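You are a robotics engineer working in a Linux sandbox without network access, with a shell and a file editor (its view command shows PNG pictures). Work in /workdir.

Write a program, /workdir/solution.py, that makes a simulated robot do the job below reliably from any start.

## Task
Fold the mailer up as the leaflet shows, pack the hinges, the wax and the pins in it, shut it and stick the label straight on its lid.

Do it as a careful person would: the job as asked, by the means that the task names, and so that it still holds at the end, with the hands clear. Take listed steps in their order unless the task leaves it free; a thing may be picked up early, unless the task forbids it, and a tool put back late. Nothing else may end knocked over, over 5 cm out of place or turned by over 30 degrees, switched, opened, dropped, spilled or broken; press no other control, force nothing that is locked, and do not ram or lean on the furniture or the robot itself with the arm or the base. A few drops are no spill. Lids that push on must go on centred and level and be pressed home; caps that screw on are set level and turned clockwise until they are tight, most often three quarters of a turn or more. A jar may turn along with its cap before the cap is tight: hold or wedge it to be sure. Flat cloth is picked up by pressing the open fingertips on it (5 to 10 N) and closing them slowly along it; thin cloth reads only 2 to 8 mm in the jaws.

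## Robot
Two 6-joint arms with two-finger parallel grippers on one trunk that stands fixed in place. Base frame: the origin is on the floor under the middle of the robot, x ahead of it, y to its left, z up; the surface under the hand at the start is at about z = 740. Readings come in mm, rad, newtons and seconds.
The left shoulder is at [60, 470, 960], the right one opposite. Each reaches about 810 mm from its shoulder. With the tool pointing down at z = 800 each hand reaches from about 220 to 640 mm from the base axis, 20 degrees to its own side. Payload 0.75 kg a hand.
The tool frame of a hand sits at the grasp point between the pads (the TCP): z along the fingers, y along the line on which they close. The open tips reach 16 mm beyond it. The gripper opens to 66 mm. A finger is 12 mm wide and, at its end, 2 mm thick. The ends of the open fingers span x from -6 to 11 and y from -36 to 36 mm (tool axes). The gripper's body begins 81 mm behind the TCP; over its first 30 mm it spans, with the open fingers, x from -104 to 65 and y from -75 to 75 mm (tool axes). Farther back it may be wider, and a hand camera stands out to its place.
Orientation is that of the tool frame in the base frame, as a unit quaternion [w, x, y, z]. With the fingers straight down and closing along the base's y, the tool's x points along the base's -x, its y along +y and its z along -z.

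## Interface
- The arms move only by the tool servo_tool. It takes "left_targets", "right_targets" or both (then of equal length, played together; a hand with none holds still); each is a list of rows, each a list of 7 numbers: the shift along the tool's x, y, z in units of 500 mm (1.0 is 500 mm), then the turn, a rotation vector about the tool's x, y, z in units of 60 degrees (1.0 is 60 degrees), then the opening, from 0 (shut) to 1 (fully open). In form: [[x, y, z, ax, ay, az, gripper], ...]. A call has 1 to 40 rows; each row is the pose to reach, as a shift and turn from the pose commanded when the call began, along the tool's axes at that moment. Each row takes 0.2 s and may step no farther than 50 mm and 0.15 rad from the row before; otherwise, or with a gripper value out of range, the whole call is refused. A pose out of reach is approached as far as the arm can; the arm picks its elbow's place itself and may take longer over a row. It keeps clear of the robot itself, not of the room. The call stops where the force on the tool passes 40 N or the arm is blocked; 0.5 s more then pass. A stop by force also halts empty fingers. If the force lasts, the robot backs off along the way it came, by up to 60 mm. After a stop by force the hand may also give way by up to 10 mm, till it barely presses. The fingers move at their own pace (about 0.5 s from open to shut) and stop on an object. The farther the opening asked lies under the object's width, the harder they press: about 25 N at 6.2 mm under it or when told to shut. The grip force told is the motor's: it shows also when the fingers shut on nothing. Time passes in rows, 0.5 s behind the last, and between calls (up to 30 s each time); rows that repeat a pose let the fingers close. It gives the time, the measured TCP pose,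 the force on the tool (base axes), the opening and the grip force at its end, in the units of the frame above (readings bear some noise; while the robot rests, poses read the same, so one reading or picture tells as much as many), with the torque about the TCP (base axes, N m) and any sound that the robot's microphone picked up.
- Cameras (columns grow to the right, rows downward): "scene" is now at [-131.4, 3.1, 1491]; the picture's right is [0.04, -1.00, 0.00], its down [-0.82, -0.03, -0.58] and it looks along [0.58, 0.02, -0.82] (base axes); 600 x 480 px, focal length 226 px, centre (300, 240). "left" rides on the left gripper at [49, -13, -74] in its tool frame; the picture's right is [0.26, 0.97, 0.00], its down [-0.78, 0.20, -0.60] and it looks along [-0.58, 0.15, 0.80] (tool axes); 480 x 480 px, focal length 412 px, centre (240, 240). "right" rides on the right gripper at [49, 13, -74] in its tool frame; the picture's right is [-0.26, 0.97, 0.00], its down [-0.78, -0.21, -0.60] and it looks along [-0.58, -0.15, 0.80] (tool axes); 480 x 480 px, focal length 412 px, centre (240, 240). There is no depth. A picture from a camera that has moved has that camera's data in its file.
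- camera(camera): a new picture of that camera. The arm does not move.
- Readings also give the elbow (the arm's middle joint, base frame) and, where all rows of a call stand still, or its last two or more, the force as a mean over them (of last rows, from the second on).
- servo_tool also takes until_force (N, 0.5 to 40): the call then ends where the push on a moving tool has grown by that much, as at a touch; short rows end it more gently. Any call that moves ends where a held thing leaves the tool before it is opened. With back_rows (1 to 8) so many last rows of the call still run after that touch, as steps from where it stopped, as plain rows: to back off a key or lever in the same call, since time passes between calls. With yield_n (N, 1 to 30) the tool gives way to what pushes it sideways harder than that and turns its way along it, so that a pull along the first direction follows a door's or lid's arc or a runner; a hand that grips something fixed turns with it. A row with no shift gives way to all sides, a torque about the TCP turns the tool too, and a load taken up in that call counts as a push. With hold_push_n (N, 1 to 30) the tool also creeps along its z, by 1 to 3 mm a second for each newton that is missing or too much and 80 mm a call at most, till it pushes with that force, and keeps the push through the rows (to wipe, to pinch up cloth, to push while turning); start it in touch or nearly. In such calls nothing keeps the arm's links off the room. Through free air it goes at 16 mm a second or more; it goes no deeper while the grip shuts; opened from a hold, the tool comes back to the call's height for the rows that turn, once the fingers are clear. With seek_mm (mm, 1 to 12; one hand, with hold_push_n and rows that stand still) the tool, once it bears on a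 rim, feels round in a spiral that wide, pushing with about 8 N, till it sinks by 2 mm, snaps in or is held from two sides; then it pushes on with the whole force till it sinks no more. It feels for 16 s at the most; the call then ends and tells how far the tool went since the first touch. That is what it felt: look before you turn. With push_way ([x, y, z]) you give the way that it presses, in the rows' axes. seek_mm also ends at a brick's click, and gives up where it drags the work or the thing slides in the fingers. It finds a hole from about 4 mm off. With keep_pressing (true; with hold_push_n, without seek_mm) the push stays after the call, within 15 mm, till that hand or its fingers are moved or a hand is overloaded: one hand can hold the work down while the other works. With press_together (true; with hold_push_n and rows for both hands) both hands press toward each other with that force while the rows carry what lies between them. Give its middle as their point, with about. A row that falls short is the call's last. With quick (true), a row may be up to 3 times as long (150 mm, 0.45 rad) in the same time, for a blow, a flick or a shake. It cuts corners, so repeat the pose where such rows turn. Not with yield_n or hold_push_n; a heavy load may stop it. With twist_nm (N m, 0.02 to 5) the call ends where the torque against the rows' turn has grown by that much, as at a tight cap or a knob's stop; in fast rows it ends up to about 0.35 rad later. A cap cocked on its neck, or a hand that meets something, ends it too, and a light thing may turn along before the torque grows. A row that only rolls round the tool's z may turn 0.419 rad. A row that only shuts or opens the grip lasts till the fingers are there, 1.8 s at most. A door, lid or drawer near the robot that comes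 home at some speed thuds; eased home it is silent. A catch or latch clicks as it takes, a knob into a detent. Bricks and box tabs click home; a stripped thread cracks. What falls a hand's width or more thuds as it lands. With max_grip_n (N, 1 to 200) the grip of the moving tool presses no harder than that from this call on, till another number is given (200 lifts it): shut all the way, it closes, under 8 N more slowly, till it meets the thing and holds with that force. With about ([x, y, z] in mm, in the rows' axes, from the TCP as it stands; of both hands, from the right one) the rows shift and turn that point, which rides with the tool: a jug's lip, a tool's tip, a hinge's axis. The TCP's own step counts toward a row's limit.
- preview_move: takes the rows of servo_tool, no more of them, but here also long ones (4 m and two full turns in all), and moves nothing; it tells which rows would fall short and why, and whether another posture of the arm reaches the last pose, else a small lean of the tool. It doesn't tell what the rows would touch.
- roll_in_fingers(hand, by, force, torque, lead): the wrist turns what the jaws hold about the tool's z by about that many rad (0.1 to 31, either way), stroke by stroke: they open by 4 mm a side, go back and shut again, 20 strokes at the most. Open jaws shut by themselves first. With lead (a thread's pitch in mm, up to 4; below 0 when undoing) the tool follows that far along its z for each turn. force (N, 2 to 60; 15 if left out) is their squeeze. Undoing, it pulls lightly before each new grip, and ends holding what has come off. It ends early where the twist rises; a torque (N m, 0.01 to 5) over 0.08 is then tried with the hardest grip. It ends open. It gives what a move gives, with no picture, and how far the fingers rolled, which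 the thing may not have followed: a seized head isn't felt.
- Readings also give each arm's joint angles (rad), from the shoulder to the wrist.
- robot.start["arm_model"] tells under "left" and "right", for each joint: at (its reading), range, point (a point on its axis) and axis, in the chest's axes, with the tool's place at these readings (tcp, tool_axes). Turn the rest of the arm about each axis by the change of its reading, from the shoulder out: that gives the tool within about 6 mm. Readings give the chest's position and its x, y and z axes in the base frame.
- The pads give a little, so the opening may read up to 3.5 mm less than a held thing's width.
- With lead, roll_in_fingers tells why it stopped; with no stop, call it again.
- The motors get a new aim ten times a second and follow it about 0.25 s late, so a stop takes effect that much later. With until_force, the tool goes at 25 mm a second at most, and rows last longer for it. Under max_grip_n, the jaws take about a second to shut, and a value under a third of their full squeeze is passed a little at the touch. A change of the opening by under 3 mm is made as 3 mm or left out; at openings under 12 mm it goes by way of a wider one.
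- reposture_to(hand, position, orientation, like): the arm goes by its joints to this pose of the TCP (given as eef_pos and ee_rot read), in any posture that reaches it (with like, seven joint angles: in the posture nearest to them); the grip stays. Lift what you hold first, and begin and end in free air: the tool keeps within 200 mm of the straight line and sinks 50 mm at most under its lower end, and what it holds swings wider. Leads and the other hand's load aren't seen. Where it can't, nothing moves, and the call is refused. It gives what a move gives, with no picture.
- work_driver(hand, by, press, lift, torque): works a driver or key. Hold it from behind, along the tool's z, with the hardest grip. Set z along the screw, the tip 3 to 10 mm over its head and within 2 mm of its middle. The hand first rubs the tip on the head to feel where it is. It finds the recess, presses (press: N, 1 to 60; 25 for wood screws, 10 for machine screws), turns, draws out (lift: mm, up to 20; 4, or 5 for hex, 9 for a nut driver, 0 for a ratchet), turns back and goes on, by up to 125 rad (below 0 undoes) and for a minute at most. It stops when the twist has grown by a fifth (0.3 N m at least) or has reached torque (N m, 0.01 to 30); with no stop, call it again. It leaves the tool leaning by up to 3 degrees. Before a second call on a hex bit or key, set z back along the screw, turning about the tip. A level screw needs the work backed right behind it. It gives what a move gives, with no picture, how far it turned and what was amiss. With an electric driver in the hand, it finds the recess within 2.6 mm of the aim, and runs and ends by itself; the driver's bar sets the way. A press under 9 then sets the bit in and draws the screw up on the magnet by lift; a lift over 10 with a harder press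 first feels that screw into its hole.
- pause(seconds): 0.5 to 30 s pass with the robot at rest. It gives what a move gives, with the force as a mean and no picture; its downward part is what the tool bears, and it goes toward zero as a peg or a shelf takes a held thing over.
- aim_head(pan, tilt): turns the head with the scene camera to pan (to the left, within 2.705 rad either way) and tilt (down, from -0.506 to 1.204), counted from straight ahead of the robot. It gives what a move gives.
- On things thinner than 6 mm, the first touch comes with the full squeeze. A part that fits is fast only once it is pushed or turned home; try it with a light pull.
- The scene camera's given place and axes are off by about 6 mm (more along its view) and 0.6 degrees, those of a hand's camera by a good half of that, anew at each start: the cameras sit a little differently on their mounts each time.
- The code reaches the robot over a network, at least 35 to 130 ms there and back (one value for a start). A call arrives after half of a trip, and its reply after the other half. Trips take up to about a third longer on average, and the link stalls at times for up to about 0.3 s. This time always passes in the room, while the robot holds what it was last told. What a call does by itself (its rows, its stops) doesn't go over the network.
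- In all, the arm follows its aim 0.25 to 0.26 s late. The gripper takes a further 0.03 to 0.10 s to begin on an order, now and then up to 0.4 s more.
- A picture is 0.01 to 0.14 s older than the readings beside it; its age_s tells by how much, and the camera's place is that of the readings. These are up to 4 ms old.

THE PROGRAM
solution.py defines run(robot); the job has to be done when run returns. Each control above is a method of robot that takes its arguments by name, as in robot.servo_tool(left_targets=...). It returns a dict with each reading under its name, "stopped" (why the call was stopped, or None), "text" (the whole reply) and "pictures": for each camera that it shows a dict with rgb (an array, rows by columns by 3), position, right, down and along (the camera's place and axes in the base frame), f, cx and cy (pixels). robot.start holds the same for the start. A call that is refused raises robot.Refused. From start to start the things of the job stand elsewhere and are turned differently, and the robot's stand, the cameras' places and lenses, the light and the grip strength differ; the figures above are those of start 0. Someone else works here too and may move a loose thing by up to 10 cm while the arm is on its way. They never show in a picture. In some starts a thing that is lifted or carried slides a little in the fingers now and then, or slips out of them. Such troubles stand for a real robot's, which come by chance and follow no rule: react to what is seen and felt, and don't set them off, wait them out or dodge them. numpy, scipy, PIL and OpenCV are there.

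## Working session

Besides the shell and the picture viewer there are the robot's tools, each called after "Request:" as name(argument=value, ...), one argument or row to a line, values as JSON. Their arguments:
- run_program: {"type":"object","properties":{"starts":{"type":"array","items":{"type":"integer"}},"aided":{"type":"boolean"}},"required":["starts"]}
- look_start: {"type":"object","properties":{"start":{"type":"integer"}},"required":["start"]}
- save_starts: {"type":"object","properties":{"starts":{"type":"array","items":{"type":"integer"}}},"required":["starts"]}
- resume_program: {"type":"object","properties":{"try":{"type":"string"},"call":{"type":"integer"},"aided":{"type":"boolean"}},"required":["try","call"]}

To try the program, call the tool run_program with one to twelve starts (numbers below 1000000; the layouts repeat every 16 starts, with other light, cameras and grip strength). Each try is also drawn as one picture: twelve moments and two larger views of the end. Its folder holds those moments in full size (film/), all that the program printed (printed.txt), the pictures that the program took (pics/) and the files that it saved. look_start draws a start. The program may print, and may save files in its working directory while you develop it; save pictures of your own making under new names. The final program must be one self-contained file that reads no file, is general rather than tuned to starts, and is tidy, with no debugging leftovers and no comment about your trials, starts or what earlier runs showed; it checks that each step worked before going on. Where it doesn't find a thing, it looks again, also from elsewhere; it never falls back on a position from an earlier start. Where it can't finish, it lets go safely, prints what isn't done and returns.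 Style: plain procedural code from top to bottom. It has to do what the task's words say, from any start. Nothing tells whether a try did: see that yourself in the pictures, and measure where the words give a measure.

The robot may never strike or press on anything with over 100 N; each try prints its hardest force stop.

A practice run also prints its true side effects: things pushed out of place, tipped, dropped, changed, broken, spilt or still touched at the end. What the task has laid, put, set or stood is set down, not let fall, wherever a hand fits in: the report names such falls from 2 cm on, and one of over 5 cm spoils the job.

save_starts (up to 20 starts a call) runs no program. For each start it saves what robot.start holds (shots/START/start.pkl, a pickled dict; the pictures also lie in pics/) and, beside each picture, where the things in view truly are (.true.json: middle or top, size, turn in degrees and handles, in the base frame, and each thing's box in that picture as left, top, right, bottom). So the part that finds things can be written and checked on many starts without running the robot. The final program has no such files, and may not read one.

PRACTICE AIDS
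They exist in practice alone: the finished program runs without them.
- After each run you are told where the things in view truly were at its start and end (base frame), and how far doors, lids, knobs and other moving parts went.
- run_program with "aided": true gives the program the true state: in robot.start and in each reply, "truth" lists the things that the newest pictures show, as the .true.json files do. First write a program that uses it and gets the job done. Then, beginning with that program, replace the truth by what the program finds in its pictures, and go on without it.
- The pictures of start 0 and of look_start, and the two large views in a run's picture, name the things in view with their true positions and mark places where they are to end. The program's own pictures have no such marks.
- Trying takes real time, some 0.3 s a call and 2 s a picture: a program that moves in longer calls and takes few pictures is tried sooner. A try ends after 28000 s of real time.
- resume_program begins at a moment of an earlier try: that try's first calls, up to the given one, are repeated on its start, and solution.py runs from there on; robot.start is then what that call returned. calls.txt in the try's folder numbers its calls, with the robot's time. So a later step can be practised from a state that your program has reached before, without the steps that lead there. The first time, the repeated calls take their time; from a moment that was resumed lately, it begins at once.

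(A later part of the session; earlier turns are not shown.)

Request:
run_program(
  starts=[32,33,34,35,36,37,38,39,41,42,44,47],
  aided=true,
)

```text
start 32: the program ran to its end; ended at 2347 s after 1035 calls; force stops 2, the hardest at 40 N; side effects: none; picture: runs/114_start32/film.png
truly, at the start (base frame, mm): mailer middle [345.0, 48.0, 741.0], turned -8.0 degrees; hinges middle [341.0, 455.0, 753.0], turned 104.0 degrees; mailer inside top [345.0, 52.0, 743.0], turned -8.0 degrees; wax middle [566.0, 404.0, 750.0], turned 119.0 degrees; pins middle [239.0, 336.0, 752.0], turned 27.0 degrees; label middle [502.0, -200.0, 815.0], turned -127.0 degrees; mailer front wall middle [333.0, -33.0, 741.0], turned to 0.0 degrees (shut 90.0, open 0.0); mailer left front ear middle [216.0, -14.0, 741.0], turned to -0.0 degrees (shut 90.0, open 0.0); mailer left outer wall middle [220.0, 66.0, 741.0], turned to -0.0 degrees (shut 90.0, open 0.0); mailer back wall middle [357.0, 128.0, 741.0], turned to -0.0 degrees (shut 90.0, open 0.0); mailer left back ear middle [239.0, 144.0, 741.0], turned to 0.0 degrees (shut 90.0, open 0.0); mailer right front ear middle [450.0, -49.0, 741.0], turned to -0.0 degrees (shut 90.0, open 0.0); mailer right outer wall middle [469.0, 29.0, 741.0], turned to -0.0 degrees (shut 90.0, open 0.0); mailer tuck flap middle [380.0, 283.0, 741.0], turned to -0.0 degrees (shut 90.0, open 0.0); mailer right wall top middle [500.0, 25.0, 741.0], turned to 0.0 degrees (shut 90.0, open 0.0); mailer right back ear middle [474.0, 109.0, 741.0], turned to 0.0 degrees (shut 90.0, open 0.0)
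truly, at the end (base frame, mm): mailer middle [332.0, -49.0, 741.0], turned -89.0 degrees; hinges middle [396.0, 620.0, 753.0], turned -180.0 degrees; mailer inside top [336.0, -49.0, 743.0], turned -89.0 degrees; wax middle [524.0, 625.0, 750.0], turned 0.0 degrees; pins middle [395.0, 526.0, 752.0], turned 135.0 degrees; label middle [502.0, -200.0, 815.0], turned -127.0 degrees; mailer right inner wall middle [333.0, -156.0, 802.0], turned to 58.3 degrees (shut 90.0, open 0.0); mailer right lid wing middle [419.0, -154.0, 840.0], turned to 0.1 degrees (shut 90.0, open 0.0)
truly, parts that move: mailer front wall turns from 90 (shut) to 0 (open) degrees: 0 at the start, 0 to 154.2 on the way, 88.6 at the end; mailer left front ear turns from 90 (shut) to 0 (open) degrees: -0 at the start, -56 to 150.6 on the way, 89.4 at the end; mailer left outer wall turns from 90 (shut) to 0 (open) degrees: -0 at the start, -0.1 to 90.5 on the way, 89.5 at the end; mailer back wall turns from 90 (shut) to 0 (open) degrees: -0 at the start, -0 to 150.9 on the way, 89.2 at the end; mailer left back ear turns from 90 (shut) to 0 (open) degrees: 0 at the start, -44.9 to 150.7 on the way, 89.5 at the end; mailer right front ear turns from 90 (shut) to 0 (open) degrees: -0 at the start, -56 to 151.3 on the way, 87.4 at the end; mailer right outer wall turns from 90 (shut) to 0 (open) degrees: -0 at the start, -0.1 to 90.6 on the way, 50.5 at the end; mailer tuck flap turns from 90 (shut) to 0 (open) degrees: -0 at the start, -0 to 43.3 on the way, 20.6 at the end
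Not done, from this step on: a side wall does not lock

start 33: the program ran to its end; ended at 2076 s after 900 calls; force stops 2, the hardest at 41 N; side effects: parcel left dust is still touched; parcel left side is still touched; picture: runs/114_start33/film.png
truly, at the start (base frame, mm): mailer middle [317.0, 170.0, 741.0], turned -66.0 degrees; hinges middle [385.0, 534.0, 753.0], turned 21.0 degrees; mailer inside top [320.0, 172.0, 743.0], turned -66.0 degrees; wax middle [565.0, 501.0, 750.0], turned 4.0 degrees; pins middle [365.0, 408.0, 752.0], turned 164.0 degrees; label middle [471.0, -256.0, 815.0], turned -88.0 degrees; mailer right front ear middle [291.0, 29.0, 741.0], turned to -0.0 degrees (shut 90.0, open 0.0); mailer right outer wall middle [367.0, 55.0, 741.0], turned to -0.0 degrees (shut 90.0, open 0.0); mailer right wall top middle [380.0, 26.0, 741.0], turned to 0.0 degrees (shut 90.0, open 0.0); mailer right inner wall middle [392.0, -1.0, 741.0], turned to 0.0 degrees (shut 90.0, open 0.0); mailer front wall middle [242.0, 138.0, 741.0], turned to 0.0 degrees (shut 90.0, open 0.0); mailer right back ear middle [438.0, 94.0, 741.0], turned to 0.0 degrees (shut 90.0, open 0.0); mailer back wall middle [392.0, 203.0, 741.0], turned to -0.0 degrees (shut 90.0, open 0.0); mailer right lid wing middle [508.0, 137.0, 741.0], turned to 0.0 degrees (shut 90.0, open 0.0); mailer left outer wall middle [266.0, 286.0, 741.0], turned to -0.0 degrees (shut 90.0, open 0.0); mailer lid middle [465.0, 235.0, 741.0], turned to -0.0 degrees (shut 90.0, open 0.0)
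truly, at the end (base frame, mm): mailer middle [291.0, -392.0, 775.0], turned 47.0 degrees; hinges middle [385.0, 534.0, 753.0], turned 21.0 degrees; mailer inside top [288.0, -389.0, 777.0], turned 47.0 degrees; wax middle [565.0, 501.0, 750.0], turned 4.0 degrees; pins middle [343.0, 623.0, 752.0], turned -180.0 degrees; label middle [471.0, -256.0, 815.0], turned -88.0 degrees; mailer left inner wall middle [226.0, -462.0, 872.0], turned to 49.2 degrees (shut 90.0, open 0.0); mailer left lid wing middle [156.0, -381.0, 886.0], turned to 0.5 degrees (shut 90.0, open 0.0); mailer left wall top middle [211.0, -478.0, 852.0], turned to 27.0 degrees (shut 90.0, open 0.0); mailer left outer wall middle [218.0, -470.0, 824.0], turned to 53.5 degrees (shut 90.0, open 0.0); mailer left back ear middle [204.0, -431.0, 828.0], turned to 83.2 degrees (shut 90.0, open 0.0); mailer tuck flap middle [199.0, -261.0, 915.0], turned to 19.6 degrees (shut 90.0, open 0.0); mailer lid middle [228.0, -305.0, 861.0], turned to -36.0 degrees (shut 90.0, open 0.0); mailer front wall middle [336.0, -426.0, 802.0], turned to 85.2 degrees (shut 90.0, open 0.0); mailer back wall middle [251.0, -347.0, 801.0], turned to 77.1 degrees (shut 90.0, open 0.0); mailer right lid wing middle [298.0, -228.0, 836.0], turned to 0.0 degrees (shut 90.0, open 0.0)
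truly, parts that move: mailer right front ear turns from 90 (shut) to 0 (open) degrees: -0 at the start, -27.9 to 146 on the way, 83.2 at the end; mailer right outer wall turns from 90 (shut) to 0 (open) degrees: -0 at the start, -0.1 to 0.4 on the way, 0.2 at the end; mailer right wall top turns from 90 (shut) to 0 (open) degrees: 0 at the start, -0.1 to 10.1 on the way, -0.1 at the end; mailer right inner wall turns from 90 (shut) to 0 (open) degrees: 0 at the start, -0.2 to 36.6 on the way, 16.8 at the end; mailer front wall turns from 90 (shut) to 0 (open) degrees: 0 at the start, 0 to 146.8 on the way, 85.2 at the end; mailer right back ear turns from 90 (shut) to 0 (open) degrees: 0 at the start, -44.2 to 148.4 on the way, 87.2 at the end; mailer back wall turns from 90 (shut) to 0 (open) degrees: -0 at the start, -0 to 150.7 on the way, 77.1 at the end; mailer right lid wing turns from 90 (shut) to 0 (open) degrees: 0 at the start, 0 to 0.1 on the way, 0 at the end
Not done, from this step on: the mailer cannot be seen well enough

start 34: the program ran to its end; ended at 3240 s after 1457 calls; force stops 5, the hardest at 45 N; side effects: none; picture: runs/114_start34/film.png
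truly, at the start (base frame, mm): mailer middle [393.0, 126.0, 741.0], turned -75.0 degrees; hinges middle [579.0, 581.0, 753.0], turned -132.0 degrees; mailer inside top [397.0, 127.0, 743.0], turned -75.0 degrees; wax middle [558.0, 397.0, 750.0], turned 50.0 degrees; pins middle [452.0, 448.0, 752.0], turned 141.0 degrees; label middle [493.0, -284.0, 815.0], turned -55.0 degrees; mailer right front ear middle [347.0, -9.0, 741.0], turned to -0.0 degrees (shut 90.0, open 0.0); mailer front wall middle [315.0, 105.0, 741.0], turned to 0.0 degrees (shut 90.0, open 0.0); mailer right outer wall middle [426.0, 4.0, 741.0], turned to -0.0 degrees (shut 90.0, open 0.0); mailer right wall top middle [434.0, -25.0, 741.0], turned to 0.0 degrees (shut 90.0, open 0.0); mailer right inner wall middle [442.0, -55.0, 741.0], turned to 0.0 degrees (shut 90.0, open 0.0); mailer left front ear middle [285.0, 220.0, 741.0], turned to -0.0 degrees (shut 90.0, open 0.0); mailer right back ear middle [501.0, 33.0, 741.0], turned to 0.0 degrees (shut 90.0, open 0.0); mailer back wall middle [472.0, 147.0, 741.0], turned to -0.0 degrees (shut 90.0, open 0.0); mailer left outer wall middle [360.0, 248.0, 741.0], turned to -0.0 degrees (shut 90.0, open 0.0); mailer left inner wall middle [344.0, 307.0, 741.0], turned to 0.0 degrees (shut 90.0, open 0.0)
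truly, at the end (base frame, mm): hinges middle [356.0, -56.0, 756.0], turned 113.0 degrees; label middle [493.0, -284.0, 815.0], turned -55.0 degrees
truly, parts that move: mailer right front ear turns from 90 (shut) to 0 (open) degrees: -0 at the start, -27.9 to 147.3 on the way, 89.5 at the end; mailer front wall turns from 90 (shut) to 0 (open) degrees: 0 at the start, 0 to 146.7 on the way, 89.3 at the end; mailer right outer wall turns from 90 (shut) to 0 (open) degrees: -0 at the start, -0.1 to 90.5 on the way, 89.5 at the end; mailer right wall top turns from 90 (shut) to 0 (open) degrees: 0 at the start, 0 to 92.9 on the way, 84.1 at the end; mailer right inner wall turns from 90 (shut) to 0 (open) degrees: 0 at the start, 0 to 108.6 on the way, 95.2 at the end; mailer left front ear turns from 90 (shut) to 0 (open) degrees: -0 at the start, -27.9 to 149.5 on the way, 89.5 at the end; mailer right back ear turns from 90 (shut) to 0 (open) degrees: 0 at the start, -27.9 to 145.5 on the way, 89.5 at the end; mailer back wall turns from 90 (shut) to 0 (open) degrees: -0 at the start, -0 to 146.9 on the way, 89.9 at the end
Not done, from this step on: the lid does not stay shut

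start 35: the program ran to its end; ended at 1583 s after 621 calls; force stops 6, the hardest at 49 N; side effects: none; picture: runs/114_start35/film.png
truly, at the start (base frame, mm): mailer middle [448.0, 137.0, 741.0], turned 110.0 degrees; hinges middle [300.0, 553.0, 753.0], turned 128.0 degrees; mailer inside top [444.0, 136.0, 743.0], turned 110.0 degrees; wax middle [636.0, 245.0, 750.0], turned -154.0 degrees; pins middle [385.0, 406.0, 752.0], turned -34.0 degrees; label middle [379.0, -279.0, 815.0], turned -61.0 degrees; mailer left lid wing middle [332.0, -18.0, 741.0], turned to 0.0 degrees (shut 90.0, open 0.0); mailer left back ear middle [413.0, -1.0, 741.0], turned to 0.0 degrees (shut 90.0, open 0.0); mailer lid middle [296.0, 83.0, 741.0], turned to -0.0 degrees (shut 90.0, open 0.0); mailer back wall middle [371.0, 110.0, 741.0], turned to -0.0 degrees (shut 90.0, open 0.0); mailer left outer wall middle [491.0, 19.0, 741.0], turned to -0.0 degrees (shut 90.0, open 0.0); mailer tuck flap middle [224.0, 57.0, 741.0], turned to -0.0 degrees (shut 90.0, open 0.0); mailer left wall top middle [501.0, -10.0, 741.0], turned to 0.0 degrees (shut 90.0, open 0.0); mailer left inner wall middle [511.0, -39.0, 741.0], turned to 0.0 degrees (shut 90.0, open 0.0); mailer right inner wall middle [385.0, 314.0, 741.0], turned to 0.0 degrees (shut 90.0, open 0.0); mailer right wall top middle [395.0, 285.0, 741.0], turned to 0.0 degrees (shut 90.0, open 0.0)
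truly, at the end (base frame, mm): mailer middle [323.0, 1.0, 742.0], turned -88.0 degrees; hinges middle [300.0, 553.0, 753.0], turned 128.0 degrees; mailer inside top [327.0, 1.0, 743.0], turned -88.0 degrees; wax middle [501.0, 643.0, 750.0], turned 165.0 degrees; pins middle [394.0, 645.0, 752.0], turned 1.0 degrees; label middle [379.0, -279.0, 815.0], turned -61.0 degrees; label feeder middle [421.0, -255.0, 777.0], turned -61.0 degrees
truly, parts that move: mailer left lid wing turns from 90 (shut) to 0 (open) degrees: 0 at the start, -0.1 to 0 on the way, -0 at the end; mailer left back ear turns from 90 (shut) to 0 (open) degrees: 0 at the start, -71.8 to 0 on the way, -36.8 at the end; mailer lid turns from 90 (shut) to 0 (open) degrees: -0 at the start, -74.3 to 14 on the way, -41 at the end; mailer back wall turns from 90 (shut) to 0 (open) degrees: -0 at the start, -0 to 158.9 on the way, 82.8 at the end; mailer left outer wall turns from 90 (shut) to 0 (open) degrees: -0 at the start, -0.2 to 0.8 on the way, -0 at the end; mailer tuck flap turns from 90 (shut) to 0 (open) degrees: -0 at the start, -0 to 42.1 on the way, 21 at the end; mailer left wall top turns from 90 (shut) to 0 (open) degrees: 0 at the start, 0 to 4.6 on the way, 0.9 at the end; mailer left inner wall turns from 90 (shut) to 0 (open) degrees: 0 at the start, 0 to 35.3 on the way, 15.8 at the end
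Not done, from this step on: a flap would not lift off the table

start 36: the program ran to its end; ended at 3268 s after 1464 calls; force stops 0; side effects: none; picture: runs/114_start36/film.png
truly, at the start (base frame, mm): mailer middle [399.0, -9.0, 741.0], turned -4.0 degrees; hinges middle [354.0, 420.0, 753.0], turned -125.0 degrees; mailer inside top [400.0, -5.0, 743.0], turned -4.0 degrees; wax middle [537.0, 419.0, 750.0], turned 21.0 degrees; pins middle [606.0, 245.0, 752.0], turned -73.0 degrees; label middle [392.0, -232.0, 815.0], turned -113.0 degrees; mailer tuck flap middle [416.0, 228.0, 741.0], turned to -0.0 degrees (shut 90.0, open 0.0); mailer left front ear middle [276.0, -81.0, 741.0], turned to -0.0 degrees (shut 90.0, open 0.0); mailer left outer wall middle [274.0, 0.0, 741.0], turned to -0.0 degrees (shut 90.0, open 0.0); mailer left wall top middle [243.0, 2.0, 741.0], turned to 0.0 degrees (shut 90.0, open 0.0); mailer left inner wall middle [213.0, 4.0, 741.0], turned to 0.0 degrees (shut 90.0, open 0.0); mailer front wall middle [394.0, -90.0, 741.0], turned to 0.0 degrees (shut 90.0, open 0.0); mailer left back ear middle [287.0, 79.0, 741.0], turned to 0.0 degrees (shut 90.0, open 0.0); mailer lid middle [411.0, 152.0, 741.0], turned to -0.0 degrees (shut 90.0, open 0.0); mailer left lid wing middle [304.0, 160.0, 741.0], turned to 0.0 degrees (shut 90.0, open 0.0); mailer back wall middle [405.0, 73.0, 741.0], turned to -0.0 degrees (shut 90.0, open 0.0)
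truly, at the end (base frame, mm): pins middle [583.0, 243.0, 760.0], turned -82.0 degrees; label middle [392.0, -232.0, 815.0], turned -113.0 degrees; label feeder middle [436.0, -251.0, 777.0], turned -113.0 degrees
truly, parts that move: mailer tuck flap turns from 90 (shut) to 0 (open) degrees: -0 at the start, -0 to 108.9 on the way, 88 at the end; mailer left front ear turns from 90 (shut) to 0 (open) degrees: -0 at the start, -18.5 to 146.9 on the way, 89.5 at the end; mailer left outer wall turns from 90 (shut) to 0 (open) degrees: -0 at the start, -0.1 to 90.5 on the way, 89.5 at the end; mailer left wall top turns from 90 (shut) to 0 (open) degrees: 0 at the start, -0.2 to 86.2 on the way, 84.6 at the end; mailer left inner wall turns from 90 (shut) to 0 (open) degrees: 0 at the start, 0 to 112.7 on the way, 94.6 at the end; mailer front wall turns from 90 (shut) to 0 (open) degrees: 0 at the start, 0 to 142.9 on the way, 89.5 at the end; mailer left back ear turns from 90 (shut) to 0 (open) degrees: 0 at the start, -57.9 to 148.9 on the way, 89.5 at the end; mailer lid turns from 90 (shut) to 0 (open) degrees: -0 at the start, -70.8 to 91.5 on the way, 91.5 at the end
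Not done, from this step on: the label could not be laid on the lid

start 37: the program ran to its end; ended at 1118 s after 447 calls; force stops 1, the hardest at 40 N; side effects: none; picture: runs/114_start37/film.png
truly, at the start (base frame, mm): mailer middle [440.0, 143.0, 741.0], turned -162.0 degrees; hinges middle [358.0, 380.0, 753.0], turned 4.0 degrees; mailer inside top [441.0, 139.0, 743.0], turned -162.0 degrees; wax middle [607.0, 484.0, 750.0], turned -135.0 degrees; pins middle [469.0, 517.0, 752.0], turned -40.0 degrees; label middle [424.0, -258.0, 815.0], turned -106.0 degrees; mailer right back ear middle [352.0, 30.0, 741.0], turned to 0.0 degrees (shut 90.0, open 0.0); mailer right inner wall middle [262.0, 84.0, 741.0], turned to -0.0 degrees (shut 90.0, open 0.0); mailer right wall top middle [291.0, 94.0, 741.0], turned to -0.0 degrees (shut 90.0, open 0.0); mailer right outer wall middle [320.0, 104.0, 741.0], turned to -0.0 degrees (shut 90.0, open 0.0); mailer right lid wing middle [389.0, -45.0, 741.0], turned to 0.0 degrees (shut 90.0, open 0.0); mailer front wall middle [414.0, 220.0, 741.0], turned to 0.0 degrees (shut 90.0, open 0.0); mailer right front ear middle [302.0, 182.0, 741.0], turned to -0.0 degrees (shut 90.0, open 0.0); mailer back wall middle [465.0, 65.0, 741.0], turned to -0.0 degrees (shut 90.0, open 0.0); mailer left front ear middle [527.0, 256.0, 741.0], turned to -0.0 degrees (shut 90.0, open 0.0); mailer lid middle [490.0, -10.0, 741.0], turned to -0.0 degrees (shut 90.0, open 0.0)
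truly, at the end (base frame, mm): mailer middle [408.0, 3.0, 741.0], turned 172.0 degrees; hinges middle [407.0, 618.0, 753.0], turned 0.0 degrees; mailer inside top [407.0, -1.0, 743.0], turned 172.0 degrees; wax middle [607.0, 484.0, 750.0], turned -135.0 degrees; pins middle [469.0, 517.0, 752.0], turned -40.0 degrees; label middle [424.0, -258.0, 815.0], turned -106.0 degrees; mailer tuck flap middle [387.0, -140.0, 894.0], turned to 21.1 degrees (shut 90.0, open 0.0); label feeder middle [470.0, -271.0, 777.0], turned -106.0 degrees
truly, parts that move: mailer right back ear turns from 90 (shut) to 0 (open) degrees: 0 at the start, -42.6 to 0 on the way, -20.8 at the end; mailer right inner wall turns from 90 (shut) to 0 (open) degrees: -0 at the start, -0 to -0 on the way, -0 at the end; mailer right wall top turns from 90 (shut) to 0 (open) degrees: -0 at the start, -0 to 0.2 on the way, 0.1 at the end; mailer right outer wall turns from 90 (shut) to 0 (open) degrees: -0 at the start, -0 to 0.7 on the way, 0.6 at the end; mailer right lid wing turns from 90 (shut) to 0 (open) degrees: 0 at the start, -0.1 to 0.1 on the way, 0.1 at the end; mailer front wall turns from 90 (shut) to 0 (open) degrees: 0 at the start, 0 to 126.6 on the way, 52.2 at the end; mailer right front ear turns from 90 (shut) to 0 (open) degrees: -0 at the start, -0 to 0.3 on the way, 0.2 at the end; mailer back wall turns from 90 (shut) to 0 (open) degrees: -0 at the start, -0 to 150.3 on the way, 78.8 at the end
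Not done, from this step on: the front wall does not stand

start 38: the program ran to its end; ended at 681 s after 285 calls; force stops 0; side effects: none; picture: runs/114_start38/film.png
truly, at the start (base frame, mm): mailer middle [355.0, 154.0, 741.0], turned -102.0 degrees; hinges middle [371.0, 436.0, 753.0], turned -55.0 degrees; mailer inside top [359.0, 153.0, 743.0], turned -102.0 degrees; wax middle [602.0, 279.0, 750.0], turned -65.0 degrees; pins middle [589.0, 411.0, 752.0], turned -58.0 degrees; label middle [395.0, -213.0, 815.0], turned -122.0 degrees; mailer right front ear middle [252.0, 55.0, 741.0], turned to -0.0 degrees (shut 90.0, open 0.0); mailer right outer wall middle [329.0, 31.0, 741.0], turned to -0.0 degrees (shut 90.0, open 0.0); mailer right wall top middle [323.0, 1.0, 741.0], turned to 0.0 degrees (shut 90.0, open 0.0); mailer right inner wall middle [317.0, -29.0, 741.0], turned to 0.0 degrees (shut 90.0, open 0.0); mailer right back ear middle [409.0, 22.0, 741.0], turned to 0.0 degrees (shut 90.0, open 0.0); mailer front wall middle [276.0, 171.0, 741.0], turned to 0.0 degrees (shut 90.0, open 0.0); mailer back wall middle [435.0, 137.0, 741.0], turned to -0.0 degrees (shut 90.0, open 0.0); mailer right lid wing middle [492.0, 16.0, 741.0], turned to 0.0 degrees (shut 90.0, open 0.0); mailer lid middle [513.0, 121.0, 741.0], turned to -0.0 degrees (shut 90.0, open 0.0); mailer left front ear middle [301.0, 287.0, 741.0], turned to -0.0 degrees (shut 90.0, open 0.0)
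truly, at the end (base frame, mm): mailer middle [392.0, 9.0, 742.0], turned 18.0 degrees; hinges middle [403.0, 649.0, 753.0], turned 1.0 degrees; mailer inside top [391.0, 12.0, 743.0], turned 18.0 degrees; wax middle [530.0, 650.0, 750.0], turned -1.0 degrees; pins middle [287.0, 648.0, 752.0], turned -180.0 degrees; label middle [395.0, -213.0, 815.0], turned -122.0 degrees; mailer tuck flap middle [317.0, 234.0, 742.0], turned to 0.1 degrees (shut 90.0, open 0.0); label feeder middle [435.0, -239.0, 777.0], turned -122.0 degrees
truly, parts that move: mailer right front ear turns from 90 (shut) to 0 (open) degrees: -0 at the start, -0 to 0.5 on the way, 0.5 at the end; mailer right outer wall turns from 90 (shut) to 0 (open) degrees: -0 at the start, -0 to 0.5 on the way, 0.3 at the end; mailer right wall top turns from 90 (shut) to 0 (open) degrees: 0 at the start, 0 to 0.8 on the way, 0.8 at the end; mailer right inner wall turns from 90 (shut) to 0 (open) degrees: 0 at the start, 0 to 0.6 on the way, 0.6 at the end; mailer right back ear turns from 90 (shut) to 0 (open) degrees: 0 at the start, 0 to 1 on the way, 1 at the end; mailer front wall turns from 90 (shut) to 0 (open) degrees: 0 at the start, 0 to 0.2 on the way, 0.2 at the end; mailer back wall turns from 90 (shut) to 0 (open) degrees: -0 at the start, -0 to -0 on the way, 0 at the end; mailer right lid wing turns from 90 (shut) to 0 (open) degrees: 0 at the start, 0 to 0.1 on the way, 0.1 at the end
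Not done, from this step on: a flap would not lift off the table

start 39: the program ran to its end; ended at 1220 s after 481 calls; force stops 1, the hardest at 40 N; side effects: none; picture: runs/114_start39/film.png
truly, at the start (base frame, mm): mailer middle [365.0, 29.0, 741.0], turned -107.0 degrees; hinges middle [320.0, 397.0, 753.0], turned -41.0 degrees; mailer inside top [369.0, 28.0, 743.0], turned -107.0 degrees; wax middle [482.0, 465.0, 750.0], turned -83.0 degrees; pins middle [619.0, 186.0, 752.0], turned 80.0 degrees; label middle [417.0, -301.0, 815.0], turned -75.0 degrees; mailer right front ear middle [253.0, -61.0, 741.0], turned to -0.0 degrees (shut 90.0, open 0.0); mailer right outer wall middle [327.0, -92.0, 741.0], turned to -0.0 degrees (shut 90.0, open 0.0); mailer right wall top middle [318.0, -121.0, 741.0], turned to 0.0 degrees (shut 90.0, open 0.0); mailer front wall middle [287.0, 53.0, 741.0], turned to 0.0 degrees (shut 90.0, open 0.0); mailer right inner wall middle [309.0, -150.0, 741.0], turned to 0.0 degrees (shut 90.0, open 0.0); mailer right back ear middle [406.0, -108.0, 741.0], turned to 0.0 degrees (shut 90.0, open 0.0); mailer left inner wall middle [420.0, 207.0, 741.0], turned to 0.0 degrees (shut 90.0, open 0.0); mailer back wall middle [443.0, 4.0, 741.0], turned to -0.0 degrees (shut 90.0, open 0.0); mailer left wall top middle [411.0, 179.0, 741.0], turned to 0.0 degrees (shut 90.0, open 0.0); mailer left front ear middle [324.0, 166.0, 741.0], turned to -0.0 degrees (shut 90.0, open 0.0)
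truly, at the end (base frame, mm): mailer middle [373.0, -17.0, 741.0], turned 164.0 degrees; hinges middle [402.0, 575.0, 753.0], turned 0.0 degrees; mailer inside top [372.0, -21.0, 743.0], turned 164.0 degrees; wax middle [482.0, 465.0, 750.0], turned -83.0 degrees; pins middle [534.0, 583.0, 752.0], turned 0.0 degrees; label middle [417.0, -301.0, 815.0], turned -75.0 degrees; mailer tuck flap middle [331.0, -164.0, 889.0], turned to 19.9 degrees (shut 90.0, open 0.0); label feeder middle [464.0, -288.0, 777.0], turned -75.0 degrees
truly, parts that move: mailer right front ear turns from 90 (shut) to 0 (open) degrees: -0 at the start, -0 to 0.4 on the way, 0.4 at the end; mailer right outer wall turns from 90 (shut) to 0 (open) degrees: -0 at the start, -0 to 0.3 on the way, 0 at the end; mailer right wall top turns from 90 (shut) to 0 (open) degrees: 0 at the start, 0 to 0.2 on the way, 0.2 at the end; mailer front wall turns from 90 (shut) to 0 (open) degrees: 0 at the start, 0 to 102.2 on the way, 50.2 at the end; mailer right inner wall turns from 90 (shut) to 0 (open) degrees: 0 at the start, 0 to 0 on the way, -0 at the end; mailer right back ear turns from 90 (shut) to 0 (open) degrees: 0 at the start, -42 to 0.1 on the way, -20.5 at the end; mailer left inner wall turns from 90 (shut) to 0 (open) degrees: 0 at the start, 0 to 0 on the way, 0 at the end; mailer back wall turns from 90 (shut) to 0 (open) degrees: -0 at the start, -0 to 150.2 on the way, 77.2 at the end
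Not done, from this step on: the front wall does not stand

start 41: the program ran to its end; ended at 826 s after 316 calls; force stops 0; side effects: parcel right inner is still touched; picture: runs/114_start41/film.png
truly, at the start (base frame, mm): mailer middle [417.0, 105.0, 741.0], turned 42.0 degrees; hinges middle [267.0, 508.0, 753.0], turned 62.0 degrees; mailer inside top [415.0, 108.0, 743.0], turned 42.0 degrees; wax middle [584.0, 463.0, 750.0], turned -83.0 degrees; pins middle [488.0, 398.0, 752.0], turned 18.0 degrees; label middle [400.0, -210.0, 815.0], turned -74.0 degrees; mailer right lid wing middle [387.0, 297.0, 741.0], turned to 0.0 degrees (shut 90.0, open 0.0); mailer tuck flap middle [257.0, 281.0, 741.0], turned to -0.0 degrees (shut 90.0, open 0.0); mailer left inner wall middle [279.0, -21.0, 741.0], turned to 0.0 degrees (shut 90.0, open 0.0); mailer left wall top middle [302.0, -1.0, 741.0], turned to 0.0 degrees (shut 90.0, open 0.0); mailer left outer wall middle [324.0, 20.0, 741.0], turned to -0.0 degrees (shut 90.0, open 0.0); mailer lid middle [309.0, 224.0, 741.0], turned to -0.0 degrees (shut 90.0, open 0.0); mailer left front ear middle [384.0, -34.0, 741.0], turned to -0.0 degrees (shut 90.0, open 0.0); mailer left back ear middle [276.0, 84.0, 741.0], turned to 0.0 degrees (shut 90.0, open 0.0); mailer right back ear middle [451.0, 244.0, 741.0], turned to 0.0 degrees (shut 90.0, open 0.0); mailer left lid wing middle [229.0, 153.0, 741.0], turned to 0.0 degrees (shut 90.0, open 0.0)
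truly, at the end (base frame, mm): mailer middle [385.0, 61.0, 798.0], turned -166.0 degrees; hinges middle [267.0, 508.0, 753.0], turned 62.0 degrees; mailer inside top [386.0, 57.0, 797.0], turned -166.0 degrees; wax middle [401.0, 642.0, 750.0], turned -179.0 degrees; pins middle [327.0, 722.0, 752.0], turned 0.0 degrees; label middle [400.0, -210.0, 815.0], turned -74.0 degrees; cubby divider middle [380.0, -709.0, 778.0], turned 0.0 degrees; cubby divider middle [380.0, -751.0, 778.0], turned 0.0 degrees; divider block middle [380.0, -730.0, 751.0], turned -90.0 degrees; mailer right front ear middle [260.0, 101.0, 855.0], turned to 0.6 degrees (shut 90.0, open 0.0); mailer front wall middle [374.0, 130.0, 840.0], turned to 11.1 degrees (shut 90.0, open 0.0)
truly, parts that move: mailer right lid wing turns from 90 (shut) to 0 (open) degrees: 0 at the start, -0.3 to 0.2 on the way, -0.3 at the end; mailer tuck flap turns from 90 (shut) to 0 (open) degrees: -0 at the start, -0 to 43.5 on the way, 19.6 at the end; mailer left inner wall turns from 90 (shut) to 0 (open) degrees: 0 at the start, 0 to 0.9 on the way, 0.9 at the end; mailer left wall top turns from 90 (shut) to 0 (open) degrees: 0 at the start, 0 to 0.9 on the way, 0.8 at the end; mailer left outer wall turns from 90 (shut) to 0 (open) degrees: -0 at the start, -0.1 to 0.6 on the way, -0.1 at the end; mailer lid turns from 90 (shut) to 0 (open) degrees: -0 at the start, -69.8 to 14 on the way, -40.6 at the end; mailer left front ear turns from 90 (shut) to 0 (open) degrees: -0 at the start, -0 to 0.3 on the way, 0.3 at the end; mailer left back ear turns from 90 (shut) to 0 (open) degrees: 0 at the start, -70.1 to 0 on the way, -30.3 at the end
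Not done, from this step on: the mailer cannot be seen well enough

start 42: the program ran to its end; ended at 3235 s after 1520 calls; force stops 1, the hardest at 40 N; side effects: none; picture: runs/114_start42/film.png
truly, at the start (base frame, mm): mailer middle [470.0, 170.0, 741.0], turned 58.0 degrees; hinges middle [634.0, 501.0, 753.0], turned -91.0 degrees; mailer inside top [466.0, 172.0, 743.0], turned 58.0 degrees; wax middle [370.0, 532.0, 750.0], turned 25.0 degrees; pins middle [450.0, 402.0, 752.0], turned 86.0 degrees; label middle [419.0, -238.0, 815.0], turned -55.0 degrees; cubby divider middle [480.0, -709.0, 778.0], turned 0.0 degrees; cubby divider middle [480.0, -751.0, 778.0], turned 0.0 degrees; divider block middle [480.0, -730.0, 751.0], turned -90.0 degrees; mailer right lid wing middle [388.0, 346.0, 741.0], turned to 0.0 degrees (shut 90.0, open 0.0); mailer right back ear middle [464.0, 313.0, 741.0], turned to 0.0 degrees (shut 90.0, open 0.0); mailer lid middle [332.0, 255.0, 741.0], turned to -0.0 degrees (shut 90.0, open 0.0); mailer tuck flap middle [268.0, 295.0, 741.0], turned to -0.0 degrees (shut 90.0, open 0.0); mailer back wall middle [400.0, 213.0, 741.0], turned to -0.0 degrees (shut 90.0, open 0.0); mailer right outer wall middle [536.0, 277.0, 741.0], turned to -0.0 degrees (shut 90.0, open 0.0); mailer right wall top middle [552.0, 303.0, 741.0], turned to 0.0 degrees (shut 90.0, open 0.0)
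truly, at the end (base frame, mm): mailer middle [373.0, 23.0, 741.0], turned -71.0 degrees; label middle [419.0, -238.0, 815.0], turned -55.0 degrees
truly, parts that move: mailer right lid wing turns from 90 (shut) to 0 (open) degrees: 0 at the start, -0.7 to 159.2 on the way, 93.4 at the end; mailer right back ear turns from 90 (shut) to 0 (open) degrees: 0 at the start, -53.7 to 150.6 on the way, 89.5 at the end; mailer lid turns from 90 (shut) to 0 (open) degrees: -0 at the start, -66.8 to 86.3 on the way, 52.8 at the end; mailer tuck flap turns from 90 (shut) to 0 (open) degrees: -0 at the start, -0 to 105.5 on the way, 52.7 at the end; mailer back wall turns from 90 (shut) to 0 (open) degrees: -0 at the start, -0 to 153.3 on the way, 91.2 at the end; mailer right outer wall turns from 90 (shut) to 0 (open) degrees: -0 at the start, -1.3 to 90.7 on the way, 89.5 at the end; mailer right wall top turns from 90 (shut) to 0 (open) degrees: 0 at the start, -0.2 to 98.5 on the way, 88.5 at the end; mailer left lid wing turns from 90 (shut) to 0 (open) degrees: 0 at the start, 0 to 161.6 on the way, 93.1 at the end
Not done, from this step on: the lid does not stay shut

start 44: the program ran to its end; ended at 3159 s after 1455 calls; force stops 1, the hardest at 50 N; side effects: none; picture: runs/114_start44/film.png
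truly, at the start (base frame, mm): mailer middle [303.0, 180.0, 741.0], turned -70.0 degrees; hinges middle [406.0, 556.0, 753.0], turned -86.0 degrees; mailer inside top [307.0, 181.0, 743.0], turned -70.0 degrees; wax middle [459.0, 424.0, 750.0], turned -47.0 degrees; pins middle [563.0, 310.0, 752.0], turned -68.0 degrees; label middle [464.0, -219.0, 815.0], turned -118.0 degrees; mailer right front ear middle [268.0, 41.0, 741.0], turned to -0.0 degrees (shut 90.0, open 0.0); mailer right wall top middle [356.0, 32.0, 741.0], turned to 0.0 degrees (shut 90.0, open 0.0); mailer right inner wall middle [366.0, 4.0, 741.0], turned to 0.0 degrees (shut 90.0, open 0.0); mailer right outer wall middle [346.0, 61.0, 741.0], turned to -0.0 degrees (shut 90.0, open 0.0); mailer left back ear middle [338.0, 318.0, 741.0], turned to 0.0 degrees (shut 90.0, open 0.0); mailer right back ear middle [418.0, 95.0, 741.0], turned to 0.0 degrees (shut 90.0, open 0.0); mailer front wall middle [226.0, 152.0, 741.0], turned to 0.0 degrees (shut 90.0, open 0.0); mailer left lid wing middle [419.0, 335.0, 741.0], turned to 0.0 degrees (shut 90.0, open 0.0); mailer left inner wall middle [240.0, 356.0, 741.0], turned to 0.0 degrees (shut 90.0, open 0.0); mailer left wall top middle [250.0, 327.0, 741.0], turned to 0.0 degrees (shut 90.0, open 0.0)
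truly, at the end (base frame, mm): mailer middle [361.0, 16.0, 741.0], turned -26.0 degrees; hinges middle [311.0, 34.0, 756.0], turned 61.0 degrees; label middle [470.0, -217.0, 815.0], turned -121.0 degrees; cubby divider middle [380.0, -759.0, 778.0], turned 0.0 degrees
truly, parts that move: mailer right front ear turns from 90 (shut) to 0 (open) degrees: -0 at the start, -8.2 to 144.2 on the way, 89.5 at the end; mailer right wall top turns from 90 (shut) to 0 (open) degrees: 0 at the start, 0 to 90.3 on the way, 87 at the end; mailer right inner wall turns from 90 (shut) to 0 (open) degrees: 0 at the start, 0 to 112.5 on the way, 92.2 at the end; mailer right outer wall turns from 90 (shut) to 0 (open) degrees: -0 at the start, -0.1 to 90.5 on the way, 89.5 at the end; mailer left back ear turns from 90 (shut) to 0 (open) degrees: 0 at the start, -57.1 to 151.6 on the way, 89.5 at the end; mailer right back ear turns from 90 (shut) to 0 (open) degrees: 0 at the start, -57.1 to 149.4 on the way, 89.5 at the end; mailer front wall turns from 90 (shut) to 0 (open) degrees: 0 at the start, 0 to 138.7 on the way, 89.4 at the end; mailer left lid wing turns from 90 (shut) to 0 (open) degrees: 0 at the start, -0.3 to 155.7 on the way, 91.2 at the end
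Not done, from this step on: the lid does not stay shut

start 47: the program ran to its end; ended at 831 s after 320 calls; force stops 1, the hardest at 42 N; side effects: none; picture: runs/114_start47/film.png
truly, at the start (base frame, mm): mailer middle [346.0, 159.0, 741.0], turned -76.0 degrees; hinges middle [369.0, 561.0, 753.0], turned 147.0 degrees; mailer inside top [350.0, 159.0, 743.0], turned -76.0 degrees; wax middle [316.0, 451.0, 750.0], turned 42.0 degrees; pins middle [492.0, 412.0, 752.0], turned -170.0 degrees; label middle [362.0, -245.0, 815.0], turned -95.0 degrees; mailer right front ear middle [297.0, 24.0, 741.0], turned to -0.0 degrees (shut 90.0, open 0.0); mailer right outer wall middle [376.0, 36.0, 741.0], turned to -0.0 degrees (shut 90.0, open 0.0); mailer right wall top middle [384.0, 6.0, 741.0], turned to 0.0 degrees (shut 90.0, open 0.0); mailer right inner wall middle [391.0, -23.0, 741.0], turned to 0.0 degrees (shut 90.0, open 0.0); mailer front wall middle [267.0, 139.0, 741.0], turned to 0.0 degrees (shut 90.0, open 0.0); mailer right back ear middle [452.0, 63.0, 741.0], turned to 0.0 degrees (shut 90.0, open 0.0); mailer back wall middle [426.0, 178.0, 741.0], turned to -0.0 degrees (shut 90.0, open 0.0); mailer left inner wall middle [302.0, 340.0, 741.0], turned to 0.0 degrees (shut 90.0, open 0.0); mailer left front ear middle [240.0, 255.0, 741.0], turned to -0.0 degrees (shut 90.0, open 0.0); mailer right lid wing middle [529.0, 93.0, 741.0], turned to 0.0 degrees (shut 90.0, open 0.0)
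truly, at the end (base frame, mm): mailer middle [370.0, 53.0, 741.0], turned -5.0 degrees; hinges middle [369.0, 561.0, 753.0], turned 147.0 degrees; mailer inside top [370.0, 57.0, 743.0], turned -5.0 degrees; wax middle [411.0, 678.0, 750.0], turned 0.0 degrees; pins middle [300.0, 658.0, 752.0], turned 0.0 degrees; label middle [362.0, -245.0, 815.0], turned -95.0 degrees; mailer tuck flap middle [381.0, 185.0, 898.0], turned to 17.7 degrees (shut 90.0, open 0.0); mailer left lid wing middle [271.0, 151.0, 837.0], turned to 0.3 degrees (shut 90.0, open 0.0); label feeder middle [410.0, -250.0, 777.0], turned -95.0 degrees; mailer lid middle [377.0, 142.0, 836.0], turned to -38.3 degrees (shut 90.0, open 0.0)
truly, parts that move: mailer right front ear turns from 90 (shut) to 0 (open) degrees: -0 at the start, -0 to 0.7 on the way, 0.7 at the end; mailer right outer wall turns from 90 (shut) to 0 (open) degrees: -0 at the start, -0 to 0.2 on the way, 0.1 at the end; mailer right wall top turns from 90 (shut) to 0 (open) degrees: 0 at the start, -0.1 to 1.1 on the way, 0.1 at the end; mailer right inner wall turns from 90 (shut) to 0 (open) degrees: 0 at the start, 0 to 0.4 on the way, 0.1 at the end; mailer front wall turns from 90 (shut) to 0 (open) degrees: 0 at the start, 0 to 4.9 on the way, 4.9 at the end; mailer right back ear turns from 90 (shut) to 0 (open) degrees: 0 at the start, -71.1 to 0 on the way, -40.2 at the end; mailer back wall turns from 90 (shut) to 0 (open) degrees: -0 at the start, -0 to 158.8 on the way, 88 at the end; mailer left inner wall turns from 90 (shut) to 0 (open) degrees: 0 at the start, 0 to 0 on the way, -0 at the end
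Not done, from this step on: a flap would not lift off the table
```

```bash
cd /workdir; for s in 35 37 38 39 41 47; do python dev/sm.py "114_start$s" FOLD_BACK 99999 by | cut -c1-330 | head -16; done
```

```text
== 114_start35 
146 FOLD_BACK back 
146 PINCH_UP tuck plr8/12>425,60,52 ! row 6 (right hand):  40 N  [] 
161 BACK_OUT =(443 82 71) plr7/7>395,0,22 =(403 5 29) by left 0.36 =(405 3 29) tu20 plr2/2>380,15,15 =(389 14 20) by left 0.39 Sl2N[-2 -1 -2] (389 14 20) ba97 li10 tu25 Sl17N[3 0 -1] (392 10 20) ba154 li-47 be--55 be+-55 =(391 9 20) ba90 li-37 be--40 be+-40 
282 FOLD_FRONT front 
282 PINCH_UP front jl20/25>365,75,165 =(362 87 166) jr5/5>350,90,-158 =(348 94 -157) by left 0.26 =(349 90 -157) 
335 PINCH_UP front by left 0.31 ! row 12 (left hand):  40 N  [] 
344 BACK_OUT =(353 84 -157) fr8 
353 PINCH_UP front by left 0.39 =(361 83 -153) fr21 ba79 li-42 by left 0.29 ! row 2 (left hand): the held thing left the tool [] Sl1N[-2 -1 0] (382 40 -168) fr70 =(384 37 -169) fr67 
412 FOLD_FRONT front by left 0.12 ! row 2 (left hand): the held thing left the tool [] Sl2N[-2 -2 0] (394 -3 179) fr73 =(394 -4 179) fr72 
453 FOLD_FRONT front by left 0.22 ! row 2 (right hand):  40 N  [] 
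478 BACK_OUT =(388 -29 169) fr64 
492 FOLD_FRONT front by left 0.77 ! row 3 (left hand): the held thing left the tool [] Sl1N[-1 -3 -2] (383 -68 158) fr75 ba88 =(383 -70 158) fr72 ba89 
539 PINCH_UP inner-, inner+ jl15/15>320,0,-90 =(320 4 -89) ba83 by left 0.73 =(323 1 -88) i-16 
578 PINCH_UP inner+ by right 0.80 ! row 12 (right hand):  40 N  [] 
580 BACK_OUT =(323 1 -88) 
== 114_start37 
120 FOLD_BACK back 
120 PINCH_UP tuck plr5/23>440,105,165 =(449 111 165) plr15/18>440,30,52 =(442 33 61) plr5/5>440,-15,30 =(450 -3 32) by left 0.41 =(451 -5 31) tu22 by left 0.76 Sl1N[1 1 1] (451 -6 31) ba82 li28 tu28 Sl13N[1 -1 2] (455 -12 30) ba148 li-39 be--30 be+-30 =(456 -12 30) ba85 li-31 be--21 be+-21 
249 FOLD_FRONT front 
249 PINCH_UP front jl18/22>395,90,165 =(406 97 165) jr4/4>395,90,-165 =(401 89 -165) by left 0.41 =(401 86 -164) fr5 
301 PINCH_UP front by left 0.42 =(403 82 -164) fr20 by left 0.61 ! row 2 (left hand): the held thing left the tool [] Sl1N[-2 -2 -2] (410 33 -177) fr68 ba80 =(410 33 -177) fr68 ba80 
361 FOLD_FRONT front by left 0.29 ! row 1 (left hand):  40 N  [] 
390 BACK_OUT =(412 7 172) 
404 FOLD_FRONT front by left 0.48 Sl2N[-1 -2 -1] (410 5 172) fr56 =(408 3 172) fr52 
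445 BACK_OUT 
447 END (408 3 172) front:52 bac
== 114_start38 
184 FOLD_BACK back 
184 PINCH_UP tuck plr13/17>380,45,-8 =(383 81 -30) plr7/7>380,15,22 =(378 27 18) by left 0.61 =(383 24 18) 
251 PINCH_UP tuck by left 0.59 =(394 14 20) 
267 PINCH_UP tuck by left 0.56 =(392 9 18) 
283 BACK_OUT 
285 END (392 9 18) (label, array
== 114_start39 
163 FOLD_BACK back 
163 PINCH_UP tuck plr16/18>410,-30,8 =(410 -1 -16) plr5/7>425,-15,15 =(417 -9 9) plr3/3>425,-15,30 =(422 -20 30) by left 0.35 =(423 -20 30) tu22 by left 0.56 Sl1N[0 2 -1] (423 -21 30) ba96 li10 tu27 Sl12N[1 2 2] (427 -27 29) ba146 li-36 be--23 be+-23 =(428 -27 29) ba85 li-32 be--21 be+-21 
298 FOLD_FRONT front 
298 PINCH_UP front jl19/23>365,75,165 =(364 72 165) jr4/4>365,75,-165 =(364 72 -165) by left 0.35 =(365 70 -165) fr10 by left 0.39 ! row 1 (left hand):  40 N  [] 
378 BACK_OUT =(378 41 179) fr56 ba79 
393 FOLD_FRONT front by left 0.37 ! row 1 (left hand): the held thing left the tool [] Sl2N[0 0 -2] (375 -16 164) =(374 -16 164) 
437 FOLD_FRONT front by left 0.65 Sl1N[0 -1 -1] (374 -16 164) =(373 -17 164) fr50 
479 BACK_OUT 
481 END (373 -17 164) front:50 b
== 114_start41 
135 FOLD_BACK back 
135 PINCH_UP tuck by left 0.81 =(418 106 42) tu21 plr5/9>410,75,8 =(416 81 10) fl2/4>380,75,8 =(380 67 9) by left 0.59 Sl1N[-1 0 -2] (380 67 9) ba97 li10 tu26 Sl13N[1 1 -3] (380 66 9) ba158 li-49 tu17 be--69 be+-69 =(380 66 9) ba89 li-35 be--38 be+-38 
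239 FOLD_FRONT front 
239 PINCH_UP front jl21/25>380,90,165 =(386 94 166) jr4/4>365,75,-165 =(373 76 -165) by left 0.35 
294 UNSEEN l -40.3 24.8 24.6  (3 
301 UNSEEN r  0.6 4.3 -14.9  (38 
308 UNSEEN r  47.4 -54.1 -62.1 
315 UNSEEN r  49.2 35.9 -96.2  ( 
315 BACK_OUT 
316 END (385 61 -166 t29) front:
== 114_start47 
169 FOLD_BACK back 
169 PINCH_UP tuck by left 0.90 ! row 2 (left hand):  42 N  [] 
180 BACK_OUT =(379 -20 -3) tu20 plr5/5>365,45,0 =(369 52 -3) by left 0.33 Sl1N[0 1 -1] (368 50 -2) ba96 li10 tu25 Sl14N[3 2 -4] (369 48 -3) ba159 li-54 be--71 be+-71 =(369 48 -3) ba90 li-38 be--40 be+-40 
265 FOLD_FRONT front 
265 PINCH_UP front by left 0.84 =(369 48 -3) fr4 
281 PINCH_UP front by left 0.84 =(369 51 -4) 
300 PINCH_UP front by left 0.88 =(370 53 -5) 
318 BACK_OUT 
320 END (370 53 -5) front:5 back
```

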